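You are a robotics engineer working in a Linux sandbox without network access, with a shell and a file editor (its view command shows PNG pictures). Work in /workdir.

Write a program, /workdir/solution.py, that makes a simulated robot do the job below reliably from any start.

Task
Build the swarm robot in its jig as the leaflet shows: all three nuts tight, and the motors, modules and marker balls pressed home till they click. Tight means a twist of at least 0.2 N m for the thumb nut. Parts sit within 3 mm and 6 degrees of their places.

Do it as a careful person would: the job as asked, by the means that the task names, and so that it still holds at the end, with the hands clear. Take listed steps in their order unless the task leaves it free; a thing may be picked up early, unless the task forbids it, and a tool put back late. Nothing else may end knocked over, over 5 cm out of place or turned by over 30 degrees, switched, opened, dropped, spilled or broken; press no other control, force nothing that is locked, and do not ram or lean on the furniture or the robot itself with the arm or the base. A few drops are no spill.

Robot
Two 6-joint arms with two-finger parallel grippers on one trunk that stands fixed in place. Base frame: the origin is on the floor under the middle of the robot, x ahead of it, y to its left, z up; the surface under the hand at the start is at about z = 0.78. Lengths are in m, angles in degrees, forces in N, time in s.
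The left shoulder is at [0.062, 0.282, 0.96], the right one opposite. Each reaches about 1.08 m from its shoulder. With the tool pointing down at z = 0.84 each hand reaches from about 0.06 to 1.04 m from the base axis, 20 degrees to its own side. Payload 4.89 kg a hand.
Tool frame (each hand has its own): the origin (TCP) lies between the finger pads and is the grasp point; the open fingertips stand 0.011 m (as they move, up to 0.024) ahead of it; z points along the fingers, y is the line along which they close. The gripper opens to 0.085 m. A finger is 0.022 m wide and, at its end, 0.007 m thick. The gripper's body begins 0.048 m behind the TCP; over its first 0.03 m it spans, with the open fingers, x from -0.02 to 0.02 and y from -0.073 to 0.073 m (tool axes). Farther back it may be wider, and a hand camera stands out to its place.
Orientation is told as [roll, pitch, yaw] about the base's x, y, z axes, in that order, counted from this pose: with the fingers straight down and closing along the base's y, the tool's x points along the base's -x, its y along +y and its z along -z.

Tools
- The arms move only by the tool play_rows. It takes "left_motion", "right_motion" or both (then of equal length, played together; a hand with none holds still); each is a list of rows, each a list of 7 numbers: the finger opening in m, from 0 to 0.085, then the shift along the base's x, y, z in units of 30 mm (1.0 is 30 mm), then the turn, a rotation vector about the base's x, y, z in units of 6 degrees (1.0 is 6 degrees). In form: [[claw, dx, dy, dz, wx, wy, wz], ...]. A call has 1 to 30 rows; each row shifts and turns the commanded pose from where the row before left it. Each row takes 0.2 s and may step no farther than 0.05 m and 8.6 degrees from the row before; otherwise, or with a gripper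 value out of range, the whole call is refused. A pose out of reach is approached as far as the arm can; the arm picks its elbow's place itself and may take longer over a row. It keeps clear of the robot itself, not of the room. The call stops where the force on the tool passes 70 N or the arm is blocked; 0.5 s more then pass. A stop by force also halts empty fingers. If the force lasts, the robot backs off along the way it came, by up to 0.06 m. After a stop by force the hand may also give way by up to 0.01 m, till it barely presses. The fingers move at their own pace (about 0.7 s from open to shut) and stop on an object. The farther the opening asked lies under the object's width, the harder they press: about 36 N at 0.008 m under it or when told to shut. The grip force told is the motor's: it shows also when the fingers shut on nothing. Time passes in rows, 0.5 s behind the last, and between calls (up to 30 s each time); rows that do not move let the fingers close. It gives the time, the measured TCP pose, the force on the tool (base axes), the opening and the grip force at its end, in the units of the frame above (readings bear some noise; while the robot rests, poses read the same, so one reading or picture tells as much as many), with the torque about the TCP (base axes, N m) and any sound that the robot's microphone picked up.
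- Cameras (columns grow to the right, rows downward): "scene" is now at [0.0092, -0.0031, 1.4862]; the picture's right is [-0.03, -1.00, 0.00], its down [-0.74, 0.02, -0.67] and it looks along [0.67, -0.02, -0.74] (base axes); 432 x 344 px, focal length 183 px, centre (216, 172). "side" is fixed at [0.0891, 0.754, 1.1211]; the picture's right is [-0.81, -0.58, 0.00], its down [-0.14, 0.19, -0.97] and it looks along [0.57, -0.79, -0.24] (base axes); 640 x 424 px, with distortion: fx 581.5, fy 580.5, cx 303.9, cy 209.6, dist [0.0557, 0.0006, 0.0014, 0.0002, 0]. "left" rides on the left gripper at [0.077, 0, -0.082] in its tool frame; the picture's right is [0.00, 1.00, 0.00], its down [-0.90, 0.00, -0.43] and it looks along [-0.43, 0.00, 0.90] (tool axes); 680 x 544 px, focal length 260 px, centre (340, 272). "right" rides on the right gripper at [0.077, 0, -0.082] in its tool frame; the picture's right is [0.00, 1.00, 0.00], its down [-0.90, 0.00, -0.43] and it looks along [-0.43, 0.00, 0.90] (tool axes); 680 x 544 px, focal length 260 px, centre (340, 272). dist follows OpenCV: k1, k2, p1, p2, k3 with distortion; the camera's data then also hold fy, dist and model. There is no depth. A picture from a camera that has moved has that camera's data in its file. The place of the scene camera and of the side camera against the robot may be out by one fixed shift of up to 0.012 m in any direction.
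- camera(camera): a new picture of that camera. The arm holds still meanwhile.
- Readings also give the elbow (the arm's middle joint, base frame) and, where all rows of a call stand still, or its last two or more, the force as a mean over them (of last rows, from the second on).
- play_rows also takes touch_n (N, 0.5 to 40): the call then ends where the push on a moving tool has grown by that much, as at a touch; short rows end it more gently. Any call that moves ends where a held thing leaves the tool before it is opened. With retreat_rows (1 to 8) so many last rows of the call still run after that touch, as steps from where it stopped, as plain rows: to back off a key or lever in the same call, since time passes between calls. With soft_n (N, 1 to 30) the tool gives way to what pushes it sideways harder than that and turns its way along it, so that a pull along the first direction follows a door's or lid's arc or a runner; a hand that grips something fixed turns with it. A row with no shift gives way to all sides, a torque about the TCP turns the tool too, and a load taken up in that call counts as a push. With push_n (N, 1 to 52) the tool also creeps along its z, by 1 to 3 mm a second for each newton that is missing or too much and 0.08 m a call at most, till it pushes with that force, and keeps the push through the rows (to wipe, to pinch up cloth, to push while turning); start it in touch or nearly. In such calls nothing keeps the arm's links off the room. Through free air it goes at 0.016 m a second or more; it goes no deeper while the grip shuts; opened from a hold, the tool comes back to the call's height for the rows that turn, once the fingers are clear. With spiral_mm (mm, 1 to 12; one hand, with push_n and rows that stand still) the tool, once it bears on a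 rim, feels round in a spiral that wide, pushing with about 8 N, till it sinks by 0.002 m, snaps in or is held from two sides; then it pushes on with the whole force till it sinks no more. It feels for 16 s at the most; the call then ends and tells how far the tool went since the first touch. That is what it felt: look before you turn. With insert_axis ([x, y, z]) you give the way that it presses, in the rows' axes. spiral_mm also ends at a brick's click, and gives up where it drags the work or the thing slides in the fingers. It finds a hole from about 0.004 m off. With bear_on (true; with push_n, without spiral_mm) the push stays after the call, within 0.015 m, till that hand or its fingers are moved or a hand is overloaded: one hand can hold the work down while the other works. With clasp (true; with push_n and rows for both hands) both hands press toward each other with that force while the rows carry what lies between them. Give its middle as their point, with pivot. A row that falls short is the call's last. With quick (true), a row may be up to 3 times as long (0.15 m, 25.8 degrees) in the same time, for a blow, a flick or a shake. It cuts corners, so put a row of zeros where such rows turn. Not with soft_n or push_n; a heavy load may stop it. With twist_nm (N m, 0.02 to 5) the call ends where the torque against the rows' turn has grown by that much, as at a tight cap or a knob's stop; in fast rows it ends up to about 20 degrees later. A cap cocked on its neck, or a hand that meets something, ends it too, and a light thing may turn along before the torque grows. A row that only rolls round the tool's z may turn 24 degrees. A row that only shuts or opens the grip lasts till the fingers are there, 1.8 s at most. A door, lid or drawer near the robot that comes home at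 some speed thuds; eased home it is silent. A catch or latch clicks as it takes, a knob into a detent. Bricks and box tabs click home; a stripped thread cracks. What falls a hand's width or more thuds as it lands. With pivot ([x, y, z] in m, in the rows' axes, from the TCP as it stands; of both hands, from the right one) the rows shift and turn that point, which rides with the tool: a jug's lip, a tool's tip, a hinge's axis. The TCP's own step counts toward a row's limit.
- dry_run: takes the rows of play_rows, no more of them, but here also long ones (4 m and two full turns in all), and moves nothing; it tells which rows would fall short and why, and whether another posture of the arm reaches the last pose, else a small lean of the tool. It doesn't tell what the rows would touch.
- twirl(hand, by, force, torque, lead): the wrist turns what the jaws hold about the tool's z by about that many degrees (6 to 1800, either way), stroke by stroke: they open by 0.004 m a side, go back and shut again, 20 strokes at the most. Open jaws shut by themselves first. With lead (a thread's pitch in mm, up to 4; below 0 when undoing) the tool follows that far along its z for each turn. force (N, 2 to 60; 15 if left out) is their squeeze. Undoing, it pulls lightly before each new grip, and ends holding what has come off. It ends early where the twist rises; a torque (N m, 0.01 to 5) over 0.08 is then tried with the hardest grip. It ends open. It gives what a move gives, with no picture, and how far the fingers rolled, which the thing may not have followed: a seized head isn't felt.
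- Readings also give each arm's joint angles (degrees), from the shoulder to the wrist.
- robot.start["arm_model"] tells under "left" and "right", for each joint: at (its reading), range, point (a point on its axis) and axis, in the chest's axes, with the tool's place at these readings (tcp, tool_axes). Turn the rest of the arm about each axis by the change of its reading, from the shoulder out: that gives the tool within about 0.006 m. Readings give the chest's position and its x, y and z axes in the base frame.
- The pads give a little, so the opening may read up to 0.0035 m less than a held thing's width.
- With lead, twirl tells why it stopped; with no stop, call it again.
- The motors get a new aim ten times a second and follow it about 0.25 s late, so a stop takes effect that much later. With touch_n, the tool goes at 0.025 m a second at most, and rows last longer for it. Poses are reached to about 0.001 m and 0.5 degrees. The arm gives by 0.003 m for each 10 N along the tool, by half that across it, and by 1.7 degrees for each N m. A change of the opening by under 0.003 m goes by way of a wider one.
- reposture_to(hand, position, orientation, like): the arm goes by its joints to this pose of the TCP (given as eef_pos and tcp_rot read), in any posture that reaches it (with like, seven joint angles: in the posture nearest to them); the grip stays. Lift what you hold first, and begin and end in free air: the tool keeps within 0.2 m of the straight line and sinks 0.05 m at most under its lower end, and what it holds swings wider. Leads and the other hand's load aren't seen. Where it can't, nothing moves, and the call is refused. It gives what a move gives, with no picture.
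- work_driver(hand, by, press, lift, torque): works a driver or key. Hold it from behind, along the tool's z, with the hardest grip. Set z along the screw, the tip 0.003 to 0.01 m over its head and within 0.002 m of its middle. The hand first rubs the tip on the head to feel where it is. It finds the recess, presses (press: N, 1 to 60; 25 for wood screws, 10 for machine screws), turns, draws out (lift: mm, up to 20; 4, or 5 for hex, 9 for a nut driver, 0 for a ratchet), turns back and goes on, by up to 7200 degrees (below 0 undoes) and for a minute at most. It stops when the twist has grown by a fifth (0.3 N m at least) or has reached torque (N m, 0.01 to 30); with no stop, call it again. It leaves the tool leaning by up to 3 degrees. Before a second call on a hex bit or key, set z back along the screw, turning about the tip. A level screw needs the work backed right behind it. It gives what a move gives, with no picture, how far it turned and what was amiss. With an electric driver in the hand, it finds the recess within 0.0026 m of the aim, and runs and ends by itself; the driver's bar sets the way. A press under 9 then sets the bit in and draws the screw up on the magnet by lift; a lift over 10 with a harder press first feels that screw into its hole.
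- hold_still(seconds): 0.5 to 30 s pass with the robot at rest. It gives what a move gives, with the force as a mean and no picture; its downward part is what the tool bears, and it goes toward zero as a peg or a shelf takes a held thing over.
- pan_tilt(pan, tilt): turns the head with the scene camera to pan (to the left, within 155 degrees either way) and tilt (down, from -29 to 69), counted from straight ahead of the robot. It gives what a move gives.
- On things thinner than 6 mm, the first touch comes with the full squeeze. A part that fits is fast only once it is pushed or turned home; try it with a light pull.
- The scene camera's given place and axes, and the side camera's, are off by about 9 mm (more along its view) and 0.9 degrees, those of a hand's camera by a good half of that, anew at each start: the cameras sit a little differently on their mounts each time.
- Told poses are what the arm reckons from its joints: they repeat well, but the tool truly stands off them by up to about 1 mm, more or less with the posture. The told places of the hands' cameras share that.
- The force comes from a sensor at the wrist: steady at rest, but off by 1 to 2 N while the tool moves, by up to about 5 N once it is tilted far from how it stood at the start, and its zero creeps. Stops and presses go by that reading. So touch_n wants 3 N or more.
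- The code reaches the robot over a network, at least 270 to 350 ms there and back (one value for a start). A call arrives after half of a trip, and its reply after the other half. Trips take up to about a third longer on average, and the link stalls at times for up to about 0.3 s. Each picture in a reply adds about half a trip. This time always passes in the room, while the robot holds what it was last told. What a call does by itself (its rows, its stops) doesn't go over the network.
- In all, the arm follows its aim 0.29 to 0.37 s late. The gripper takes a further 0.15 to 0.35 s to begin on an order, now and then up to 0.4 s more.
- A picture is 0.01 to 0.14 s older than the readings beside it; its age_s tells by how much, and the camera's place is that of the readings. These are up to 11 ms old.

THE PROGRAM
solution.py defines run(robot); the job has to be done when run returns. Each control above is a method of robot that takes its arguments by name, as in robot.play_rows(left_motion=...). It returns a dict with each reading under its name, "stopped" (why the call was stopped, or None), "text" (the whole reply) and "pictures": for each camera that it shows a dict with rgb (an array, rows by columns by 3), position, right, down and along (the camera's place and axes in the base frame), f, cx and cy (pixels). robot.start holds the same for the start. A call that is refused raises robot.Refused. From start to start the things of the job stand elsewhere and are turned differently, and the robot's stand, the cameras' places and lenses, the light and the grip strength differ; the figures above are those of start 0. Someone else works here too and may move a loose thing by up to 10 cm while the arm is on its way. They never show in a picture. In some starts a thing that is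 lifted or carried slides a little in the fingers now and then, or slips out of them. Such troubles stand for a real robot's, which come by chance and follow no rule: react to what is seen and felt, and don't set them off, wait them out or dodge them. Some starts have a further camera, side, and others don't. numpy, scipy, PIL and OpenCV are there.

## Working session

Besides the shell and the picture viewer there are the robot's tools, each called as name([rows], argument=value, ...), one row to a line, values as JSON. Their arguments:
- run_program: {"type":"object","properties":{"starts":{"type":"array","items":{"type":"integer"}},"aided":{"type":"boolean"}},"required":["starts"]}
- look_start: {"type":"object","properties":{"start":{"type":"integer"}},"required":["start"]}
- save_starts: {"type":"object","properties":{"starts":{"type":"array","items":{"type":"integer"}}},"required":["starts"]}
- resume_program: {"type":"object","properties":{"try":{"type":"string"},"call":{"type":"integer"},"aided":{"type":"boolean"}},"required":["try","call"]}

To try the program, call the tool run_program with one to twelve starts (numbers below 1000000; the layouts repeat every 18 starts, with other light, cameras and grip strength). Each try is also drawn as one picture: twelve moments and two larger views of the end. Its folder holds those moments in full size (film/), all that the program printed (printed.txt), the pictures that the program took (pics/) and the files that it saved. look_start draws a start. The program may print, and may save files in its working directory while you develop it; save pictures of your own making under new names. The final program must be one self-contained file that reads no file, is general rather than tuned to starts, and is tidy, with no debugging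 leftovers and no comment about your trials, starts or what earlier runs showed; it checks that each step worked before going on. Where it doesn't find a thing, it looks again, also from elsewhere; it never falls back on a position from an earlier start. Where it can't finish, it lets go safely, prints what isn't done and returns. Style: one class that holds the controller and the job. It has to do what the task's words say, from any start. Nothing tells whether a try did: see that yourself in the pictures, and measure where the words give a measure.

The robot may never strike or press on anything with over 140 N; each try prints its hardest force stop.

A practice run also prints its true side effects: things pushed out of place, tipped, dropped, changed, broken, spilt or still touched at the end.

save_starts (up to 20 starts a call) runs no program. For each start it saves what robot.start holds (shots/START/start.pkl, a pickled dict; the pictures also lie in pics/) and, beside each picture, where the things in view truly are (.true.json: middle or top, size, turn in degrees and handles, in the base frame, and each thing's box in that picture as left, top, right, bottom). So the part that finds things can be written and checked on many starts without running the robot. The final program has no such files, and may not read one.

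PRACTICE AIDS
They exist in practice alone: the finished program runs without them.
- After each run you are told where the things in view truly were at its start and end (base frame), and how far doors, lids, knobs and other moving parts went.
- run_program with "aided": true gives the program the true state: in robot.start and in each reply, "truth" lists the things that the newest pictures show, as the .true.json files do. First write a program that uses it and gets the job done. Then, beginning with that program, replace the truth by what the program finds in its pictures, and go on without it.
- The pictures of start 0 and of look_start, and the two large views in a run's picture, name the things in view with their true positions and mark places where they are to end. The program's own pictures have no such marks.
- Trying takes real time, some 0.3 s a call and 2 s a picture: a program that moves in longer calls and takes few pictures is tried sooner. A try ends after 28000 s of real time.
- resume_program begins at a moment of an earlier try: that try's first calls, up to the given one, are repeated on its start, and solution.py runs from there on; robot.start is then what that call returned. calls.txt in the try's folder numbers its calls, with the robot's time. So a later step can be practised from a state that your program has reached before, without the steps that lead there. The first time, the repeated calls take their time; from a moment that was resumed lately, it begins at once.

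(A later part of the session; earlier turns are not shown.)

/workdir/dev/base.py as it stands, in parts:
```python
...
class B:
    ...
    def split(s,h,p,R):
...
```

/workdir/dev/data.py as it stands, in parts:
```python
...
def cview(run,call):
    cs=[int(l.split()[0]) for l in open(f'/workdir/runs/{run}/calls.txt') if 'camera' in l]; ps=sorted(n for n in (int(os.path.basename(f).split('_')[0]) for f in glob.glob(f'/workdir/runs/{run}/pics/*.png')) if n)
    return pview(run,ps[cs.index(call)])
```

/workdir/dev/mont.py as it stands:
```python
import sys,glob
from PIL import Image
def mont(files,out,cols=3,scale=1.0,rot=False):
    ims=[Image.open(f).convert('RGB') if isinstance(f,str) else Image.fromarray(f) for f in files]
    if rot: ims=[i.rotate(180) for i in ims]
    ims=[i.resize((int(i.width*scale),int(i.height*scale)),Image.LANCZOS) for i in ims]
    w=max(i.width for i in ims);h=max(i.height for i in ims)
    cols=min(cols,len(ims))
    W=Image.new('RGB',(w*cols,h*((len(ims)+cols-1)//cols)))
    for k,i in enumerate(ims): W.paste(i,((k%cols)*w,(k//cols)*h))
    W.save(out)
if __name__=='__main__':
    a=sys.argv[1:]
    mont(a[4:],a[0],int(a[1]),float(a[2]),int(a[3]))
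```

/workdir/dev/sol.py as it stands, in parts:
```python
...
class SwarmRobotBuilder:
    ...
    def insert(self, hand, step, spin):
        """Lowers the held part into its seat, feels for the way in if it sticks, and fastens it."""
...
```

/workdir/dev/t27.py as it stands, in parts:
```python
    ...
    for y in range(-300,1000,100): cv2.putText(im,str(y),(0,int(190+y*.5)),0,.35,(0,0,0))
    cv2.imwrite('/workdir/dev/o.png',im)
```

```bash
cd /workdir && ls runs/033_start1017 | head; cat runs/033_start1017/printed.txt | tail -20; wc -l runs/033_start1017/calls.txt; grep -n -i "left the tool\|thud" runs/033_start1017/calls.txt | head; cat dev/data.py
```

```text
calls.txt
film
film.png
pics
printed.txt
solution.py
Trying the marker ball again: it slipped out of the fingers.
Stopping: no marker ball was found. Not done: marker ball.
802 runs/033_start1017/calls.txt
import sys,glob,pickle,json,os,re,time
sys.path.insert(0,'/workdir/dev')
from sol import *
from mont import mont
np.set_printoptions(suppress=True,precision=2,linewidth=200)
def rundir(s): return sorted(d for d in glob.glob(f'/workdir/runs/*_start{s}') if os.path.exists(d+'/mount.pkl') and glob.glob(d+'/v_*close*'))[-1]
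def views(s,tag):
    d=rundir(s); M=pickle.load(open(d+'/mount.pkl','rb')); out=[]
    for f in sorted(glob.glob(f'{d}/v_*_{tag}*.pkl')):
        p=pickle.load(open(f,'rb')); v=view_from(p['pic']); v.raw=v.pose.copy()
        if p['hand'] in M: v.pose=v.pose@M[p['hand']]; v.tool=p['tool'][p['hand']]; v.width=p['width'][p['hand']]; mask_gripper(v,v.tool,v.width); v.gain=gain(d,p['hand'])
        v.hand=p['hand']; v.truth=p['truth']; v.file=os.path.basename(f)[2:-4]; out.append(v)
    return out
def truth(s):
    T={}
    for f in glob.glob(f'/workdir/shots/{s%18}/pics/*.true.json'):
        for t in json.load(open(f))['things']: T[(t['name'],tuple(t['centre']))]=t
    return [T[k] for k in sorted(T)]
def jig(s):
    c=np.array([t for t in truth(s) if t['name']=='robot chassis'][0]['centre'])*1000
    return shift(c[0],c[1],780)

@functools.cache
def gain(d,h): return white_balance(cv2.imread(f'{d}/pics/000_{h}.png')[...,::-1])
def tile(v,c,r,size,things=(),txt=None,sp=None):
    z=unit(c-v.pose[:3,3]); x=unit(np.cross(z,UP+[0.01,0,0])); F=shift(*c); F[:3,0]=np.cross(z,x); F[:3,1]=x
    im=sample(v.rgb,project(v,plane_grid(F,r,r,2*r/(size-1))),cv2.INTER_CUBIC); im=np.ascontiguousarray((255*(im/255)**0.75).astype(np.uint8))
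    d=norm(c-v.pose[:3,3])
    for S,pose in things:
        l=outline(S,pose,v,sp or r*10/size); q=l.points-v.pose[:3,3]; q=q/(q@z)[:,None]*d
        for u in (q@F[:3,[1,0]]/r+1)*(size-1)/2: cv2.circle(im,tuple((u*16).astype(int)),8,(0,255,255),-1,cv2.LINE_AA,4)
    if txt: cv2.putText(im,txt,(2,11),0,0.38,(255,255,0),1,cv2.LINE_AA)
    return im
def seeing(V,c,n=4,m=20):
    ok=[v for v in V if sample(v.clear,project(v,c+m*np.r_[np.eye(3),-np.eye(3)]),cv2.INTER_NEAREST).all()]
    return sorted(ok,key=lambda v:norm(v.pose[:3,3]-c))[:n]
from fake import Fake
TN={'red motor':('gear motor',(0.6,0,0)),'blue motor':('gear motor',(0.6,0,0)),'battery':('battery pack',(0,0,0)),'radio module':('radio module',(0,0,-3)),'sensor module':('sensor module',(0,0,-3)),'thumb nut':('thumb nut',(0,0,-1.5)),'marker ball':('marker ball',(0,0,-3.5)),'spacer':('spacer',(0,0,0)),'chassis':('robot chassis',(0,0,43)),'circuit board':('circuit board',(0,0,18.5))}
def err(name,pose,T):
    n,o=TN[name]; c=place(pose,o); t=min([t for t in T if t['name']==n],key=lambda t:norm(np.array(t['centre'])*1000-c))
    tl=tilt(pose)
    if name=='spacer': tl=min(tl,180-tl)
    if 'motor' in name: tl=90-angle(pose[:3,0],UP)
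    return c-np.array(t['centre'])*1000,tl,t['tilt']
def builder(s):
    b=SwarmRobotBuilder(Fake(s%18)); b.assume_kit(jig(s)@BOARD_AT_REST); return b
ALL=(18,20,21,22,23,25,26,27,29,30,32,33)

def wview(f):
    d=pickle.load(open(f,'rb')); v=Record(**d); v.rgb=cv2.imdecode(v.png,1); del v.png; v.clear=np.ones(v.rgb.shape[:2],np.uint8); mask_gripper(v,v.tool,v.width); v.n=int(f[-8:-4]); return v
def wviews(run,a,b):
    return [wview(f) for f in sorted(glob.glob(f'/workdir/runs/{run}/w_*.pkl')) if a<=int(f[-8:-4])<=b]
def wbuilder(run,v):
    b=SwarmRobotBuilder(Fake(int(run.split('start')[1].split('_')[0])%18)); b.assume_kit(v.jig@BOARD_AT_REST); b.jig,b.leaflet,b.table=v.jig,v.leaflet,v.table
    free=list(b.parts)
    for n,pose,home in v.parts:
        p=free.pop([q.kind.name for q in free].index(n)); p.pose,p.home=pose,home
    b.map_terrain(); return b
def tr(v,name): return [np.array(t['centre'])*1000 for t in v.truth if t['name']==name]
def pview(run,n):
    f=glob.glob(f'/workdir/runs/{run}/pics/{n:03d}_*.png')[0]; d=json.load(open(f[:-3]+'json')); d['rgb']=cv2.imread(f)[...,::-1]; v=view_from(d); v.n=n; v.hand=f.split('_')[-1][:-4]; return v
def cview(run,call):
    cs=[int(l.split()[0]) for l in open(f'/workdir/runs/{run}/calls.txt') if 'camera' in l]; ps=sorted(n for n in (int(os.path.basename(f).split('_')[0]) for f in glob.glob(f'/workdir/runs/{run}/pics/*.png')) if n)
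    return pview(run,ps[cs.index(call)])
```

```bash
cd /workdir && awk '{print substr($0,1,150)}' runs/033_start1017/calls.txt | sed -n 590,700p
```

```text
590 2065.1 s camera
591 2077.8 s play_rows
592 2078.3 s camera
593 2080.3 s play_rows
594 2080.7 s camera
595 2082.1 s play_rows
596 2084.1 s play_rows
597 2084.6 s camera
598 2086.2 s play_rows
599 2088.2 s play_rows
600 2091.8 s play_rows
601 2092.2 s camera
602 2094.6 s play_rows
603 2094.9 s camera
604 2097.1 s play_rows
605 2097.7 s camera
606 2099.9 s play_rows
607 2100.3 s camera
608 2102.3 s play_rows
609 2102.7 s camera
610 2105.1 s play_rows
611 2105.6 s camera
612 2107.7 s play_rows
613 2108.1 s camera
614 2110.3 s play_rows
615 2110.8 s camera
616 2113.0 s play_rows
617 2113.4 s camera
618 2118.3 s play_rows
619 2122.3 s play_rows
620 2122.8 s camera
621 2124.8 s play_rows
622 2125.2 s camera
623 2127.7 s play_rows
624 2129.8 s play_rows
625 2130.2 s camera
626 2132.4 s play_rows
627 2132.8 s camera
628 2135.2 s play_rows
629 2135.6 s camera
630 2137.8 s play_rows
631 2138.3 s camera
632 2140.6 s play_rows
633 2140.9 s camera
634 2142.9 s play_rows
635 2143.3 s camera
636 2145.7 s play_rows
637 2146.1 s camera
638 2148.1 s play_rows
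639 2148.6 s camera
640 2150.8 s play_rows
641 2151.2 s camera
642 2153.4 s play_rows
643 2153.9 s camera
644 2172.7 s play_rows
645 2176.1 s play_rows
646 2176.6 s camera
647 2178.8 s play_rows
648 2179.1 s camera
649 2181.4 s play_rows
650 2181.8 s camera
651 2184.1 s play_rows
652 2184.4 s camera
653 2186.9 s play_rows
654 2187.3 s camera
655 2189.5 s play_rows
656 2189.9 s camera
657 2192.2 s play_rows
658 2192.6 s camera
659 2194.8 s play_rows
660 2195.1 s camera
661 2197.6 s play_rows
662 2198.0 s camera
663 2200.0 s play_rows
664 2200.4 s camera
665 2202.7 s play_rows
666 2203.1 s camera
667 2205.4 s play_rows
668 2205.8 s camera
669 2209.6 s play_rows
670 2213.4 s play_rows
671 2213.8 s camera
672 2215.8 s play_rows
673 2216.2 s camera
674 2218.4 s play_rows
675 2220.3 s play_rows
676 2220.7 s camera
677 2222.9 s play_rows
678 2224.9 s play_rows
679 2225.3 s camera
680 2227.8 s play_rows
681 2228.2 s camera
682 2230.4 s play_rows
683 2230.9 s camera
684 2233.2 s play_rows
685 2233.6 s camera
686 2235.6 s play_rows
687 2236.1 s camera
688 2238.6 s play_rows
689 2239.0 s camera
690 2241.0 s play_rows
691 2241.4 s camera
692 2243.6 s play_rows
693 2244.1 s camera
694 2246.2 s play_rows
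695 2246.7 s camera
696 2263.9 s play_rows
697 2269.5 s play_rows
698 2269.9 s camera
699 2271.9 s play_rows
700 2272.4 s camera
```

View /workdir/runs/033_start1017/film.png

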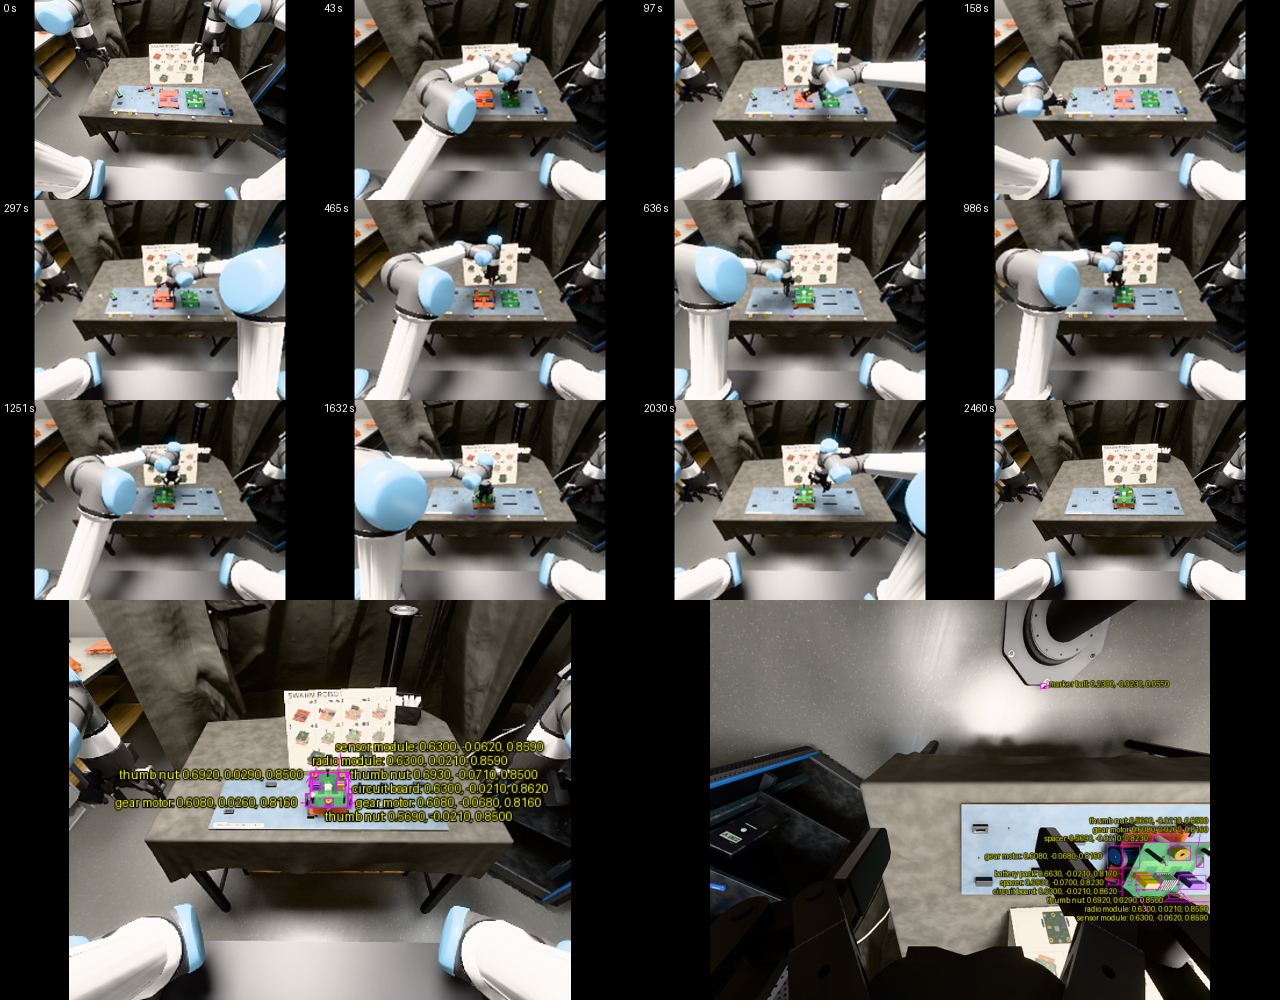

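```bash
cd /workdir && awk '{print substr($0,1,150)}' runs/033_start1017/calls.txt | sed -n 535,602p | paste - - ; python3 - <<'E'
import sys; sys.path.insert(0,'dev')
from data import *
run='033_start1017'
cs=[int(l.split()[0]) for l in open(f'runs/{run}/calls.txt') if 'camera' in l]
sel=[c for c in cs if 560<=c<=597]
print(sel)
ims=[]
for c in sel[-16:]:
    v=cview(run,c); im=cv2.resize(v.rgb,(340,272)); cv2.putText(im,f'{c} {v.hand} {v.pose[:3,3].round()}',(3,14),0,0.45,(255,255,0),1); ims.append(im)
while len(ims)%4: ims.append(ims[0]*0)
cv2.imwrite('dev/o.png',np.vstack([np.hstack(ims[i:i+4]) for i in range(0,len(ims),4)])[...,::-1])
E
```

```text
535 1965.0 s camera	536 1967.7 s play_rows
537 1968.1 s camera	538 1970.5 s play_rows
539 1970.8 s camera	540 1974.7 s play_rows
541 1975.1 s camera	542 1977.8 s play_rows
543 1978.2 s camera	544 1980.6 s play_rows
545 1981.0 s camera	546 1984.0 s play_rows
547 1985.5 s play_rows	548 1985.9 s camera
549 1987.5 s play_rows	550 1989.9 s play_rows
551 1992.2 s play_rows	552 1993.8 s play_rows
553 1995.3 s play_rows	554 2001.1 s play_rows
555 2002.3 s play_rows	556 2004.8 s play_rows
557 2005.2 s camera	558 2008.0 s play_rows
559 2008.4 s camera	560 2011.1 s play_rows
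561 2011.5 s camera	562 2014.0 s play_rows
563 2014.4 s camera	564 2017.0 s play_rows
565 2017.4 s camera	566 2019.8 s play_rows
567 2020.2 s camera	568 2024.4 s play_rows
569 2024.8 s camera	570 2027.4 s play_rows
571 2027.8 s camera	572 2030.1 s play_rows
573 2030.5 s camera	574 2040.9 s play_rows
575 2041.3 s camera	576 2043.8 s play_rows
577 2044.3 s camera	578 2046.7 s play_rows
579 2047.0 s camera	580 2049.5 s play_rows
581 2050.0 s camera	582 2054.8 s play_rows
583 2055.2 s camera	584 2057.7 s play_rows
585 2058.0 s camera	586 2060.6 s play_rows
587 2061.0 s camera	588 2062.5 s play_rows
589 2064.7 s play_rows	590 2065.1 s camera
591 2077.8 s play_rows	592 2078.3 s camera
593 2080.3 s play_rows	594 2080.7 s camera
595 2082.1 s play_rows	596 2084.1 s play_rows
597 2084.6 s camera	598 2086.2 s play_rows
599 2088.2 s play_rows	600 2091.8 s play_rows
601 2092.2 s camera	602 2094.6 s play_rows
[561, 563, 565, 567, 569, 571, 573, 575, 577, 579, 581, 583, 585, 587, 590, 592, 594, 597]
```

View /workdir/dev/o.png

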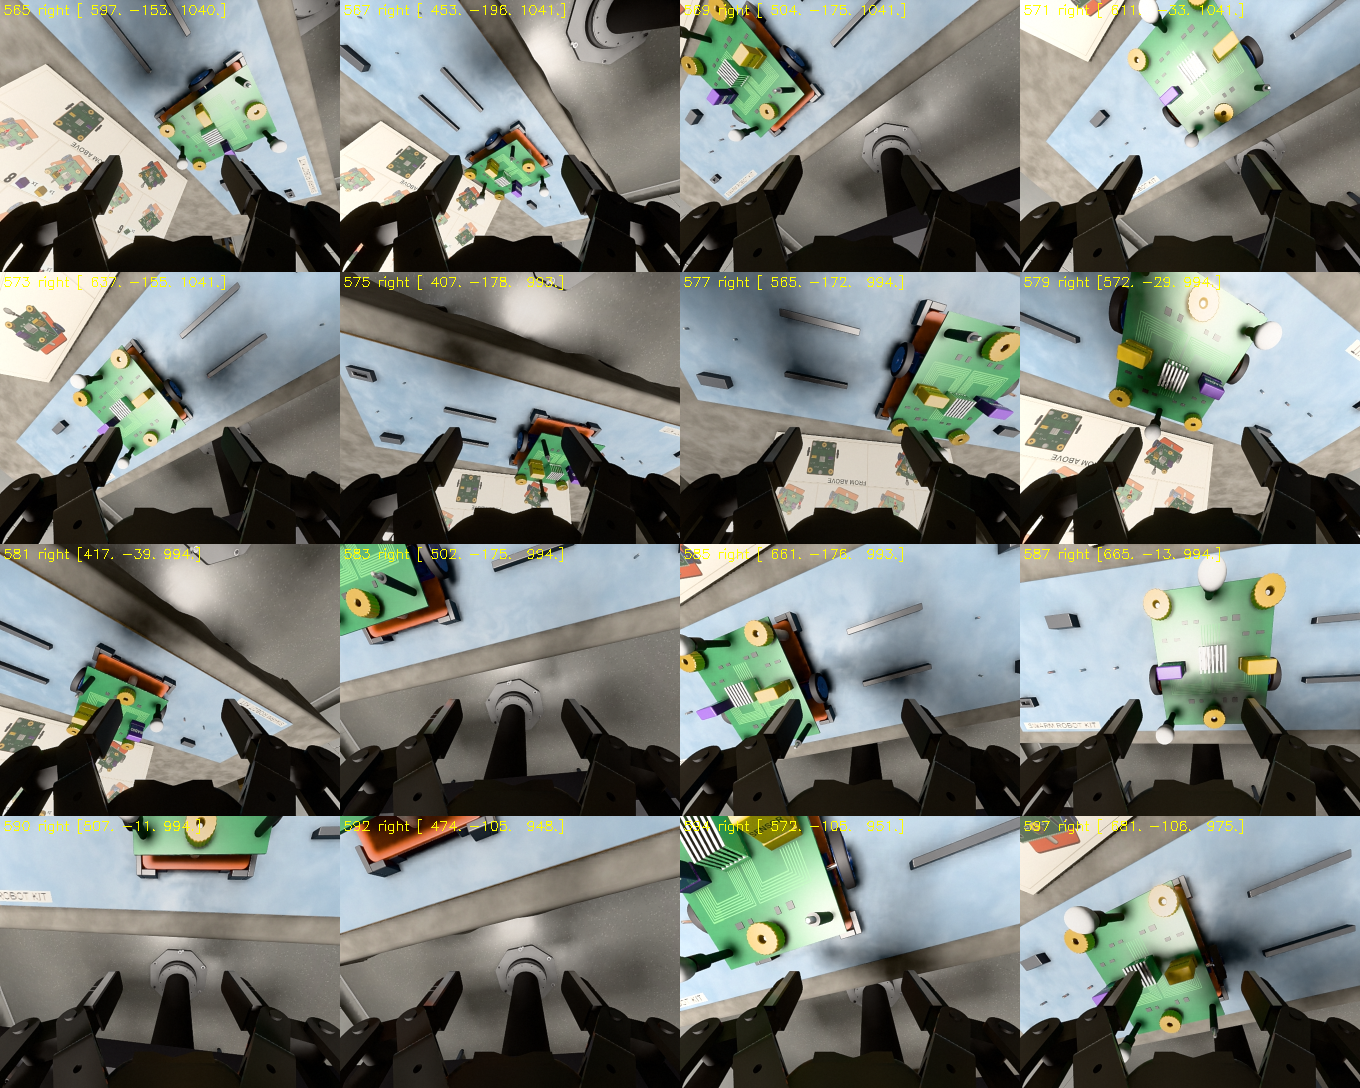

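```bash
cd /workdir && python3 - <<'E'
import sys; sys.path.insert(0,'dev')
from data import *
run='033_start1017'
sel=[541,543,545,548,557,559]
ims=[]
for c in sel:
    v=cview(run,c); im=cv2.resize(v.rgb,(510,408)); cv2.putText(im,f'{c} {v.hand} {v.pose[:3,3].round()}',(3,14),0,0.45,(255,255,0),1); ims.append(im)
cv2.imwrite('dev/o.png',np.vstack([np.hstack(ims[i:i+3]) for i in range(0,len(ims),3)])[...,::-1])
E
grep -h "slipped" runs/0{12,19,21,22,24,28,33}_*/printed.txt | sort | uniq -c; grep -l "slipped" runs/0{12,21,28,33}_*/printed.txt
```

```text
      3 Trying the battery again: it slipped out of the fingers.
      5 Trying the blue motor again: it slipped out of the fingers.
      9 Trying the circuit board again: it slipped out of the fingers.
     13 Trying the marker ball again: it slipped out of the fingers.
      3 Trying the radio module again: it slipped out of the fingers.
     10 Trying the red motor again: it slipped out of the fingers.
      2 Trying the sensor module again: it slipped out of the fingers.
     12 Trying the spacer again: it slipped out of the fingers.
     11 Trying the thumb nut again: it slipped out of the fingers.
runs/012_start20/printed.txt
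runs/021_start214/printed.txt
runs/028_start1002/printed.txt
runs/028_start1004/printed.txt
runs/028_start1006/printed.txt
runs/033_start1017/printed.txt
```

View /workdir/dev/o.png

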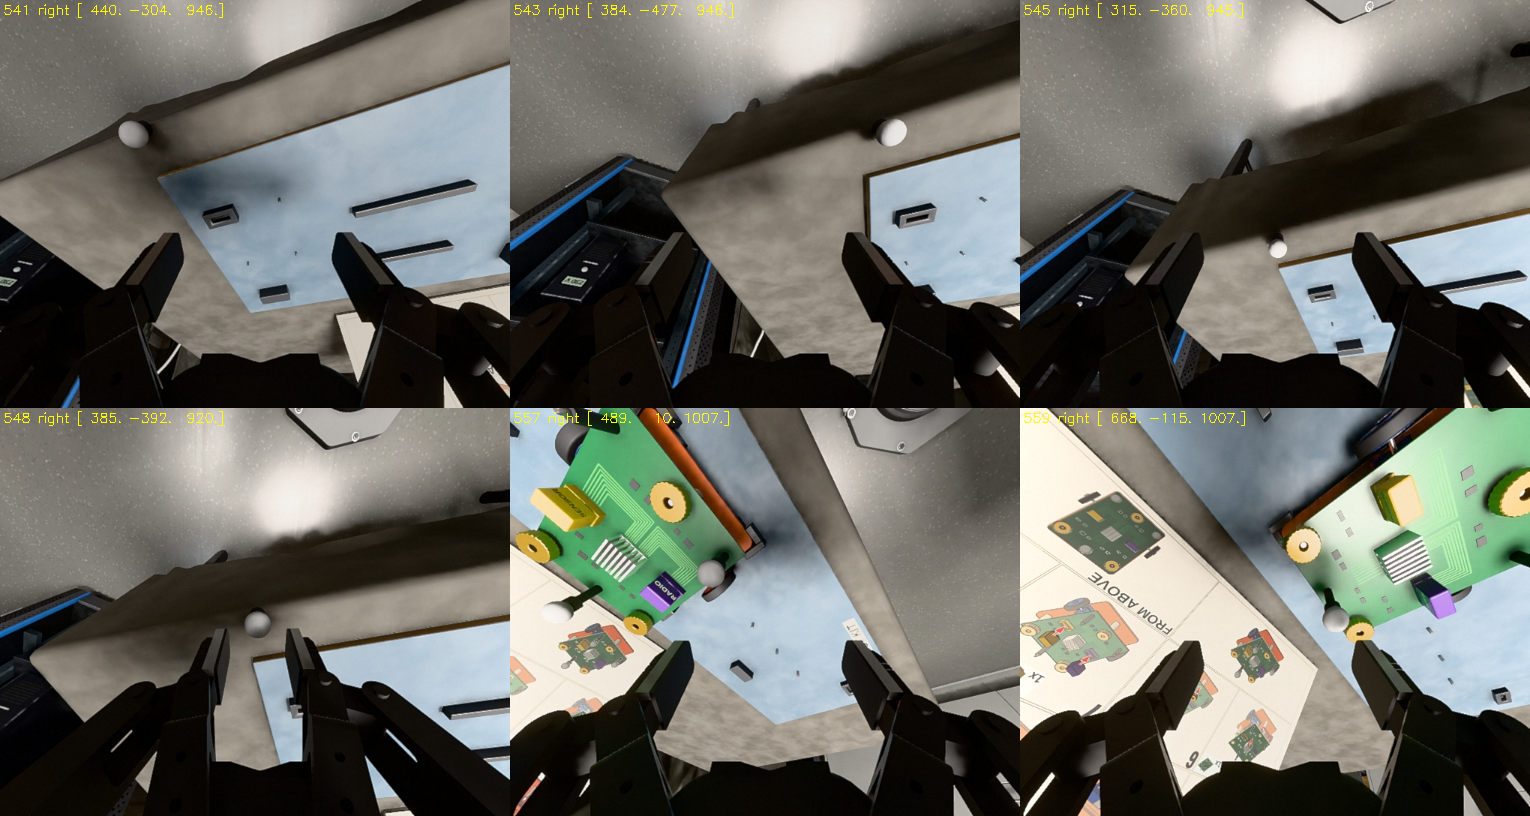

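```bash
cd /workdir; cmp solution.py dev/good/sol_033.py && echo same; df -h /workdir | tail -1; du -sh runs
```

```text
same
/dev/vda        252G   17G   65G  21% /
15G	runs
```

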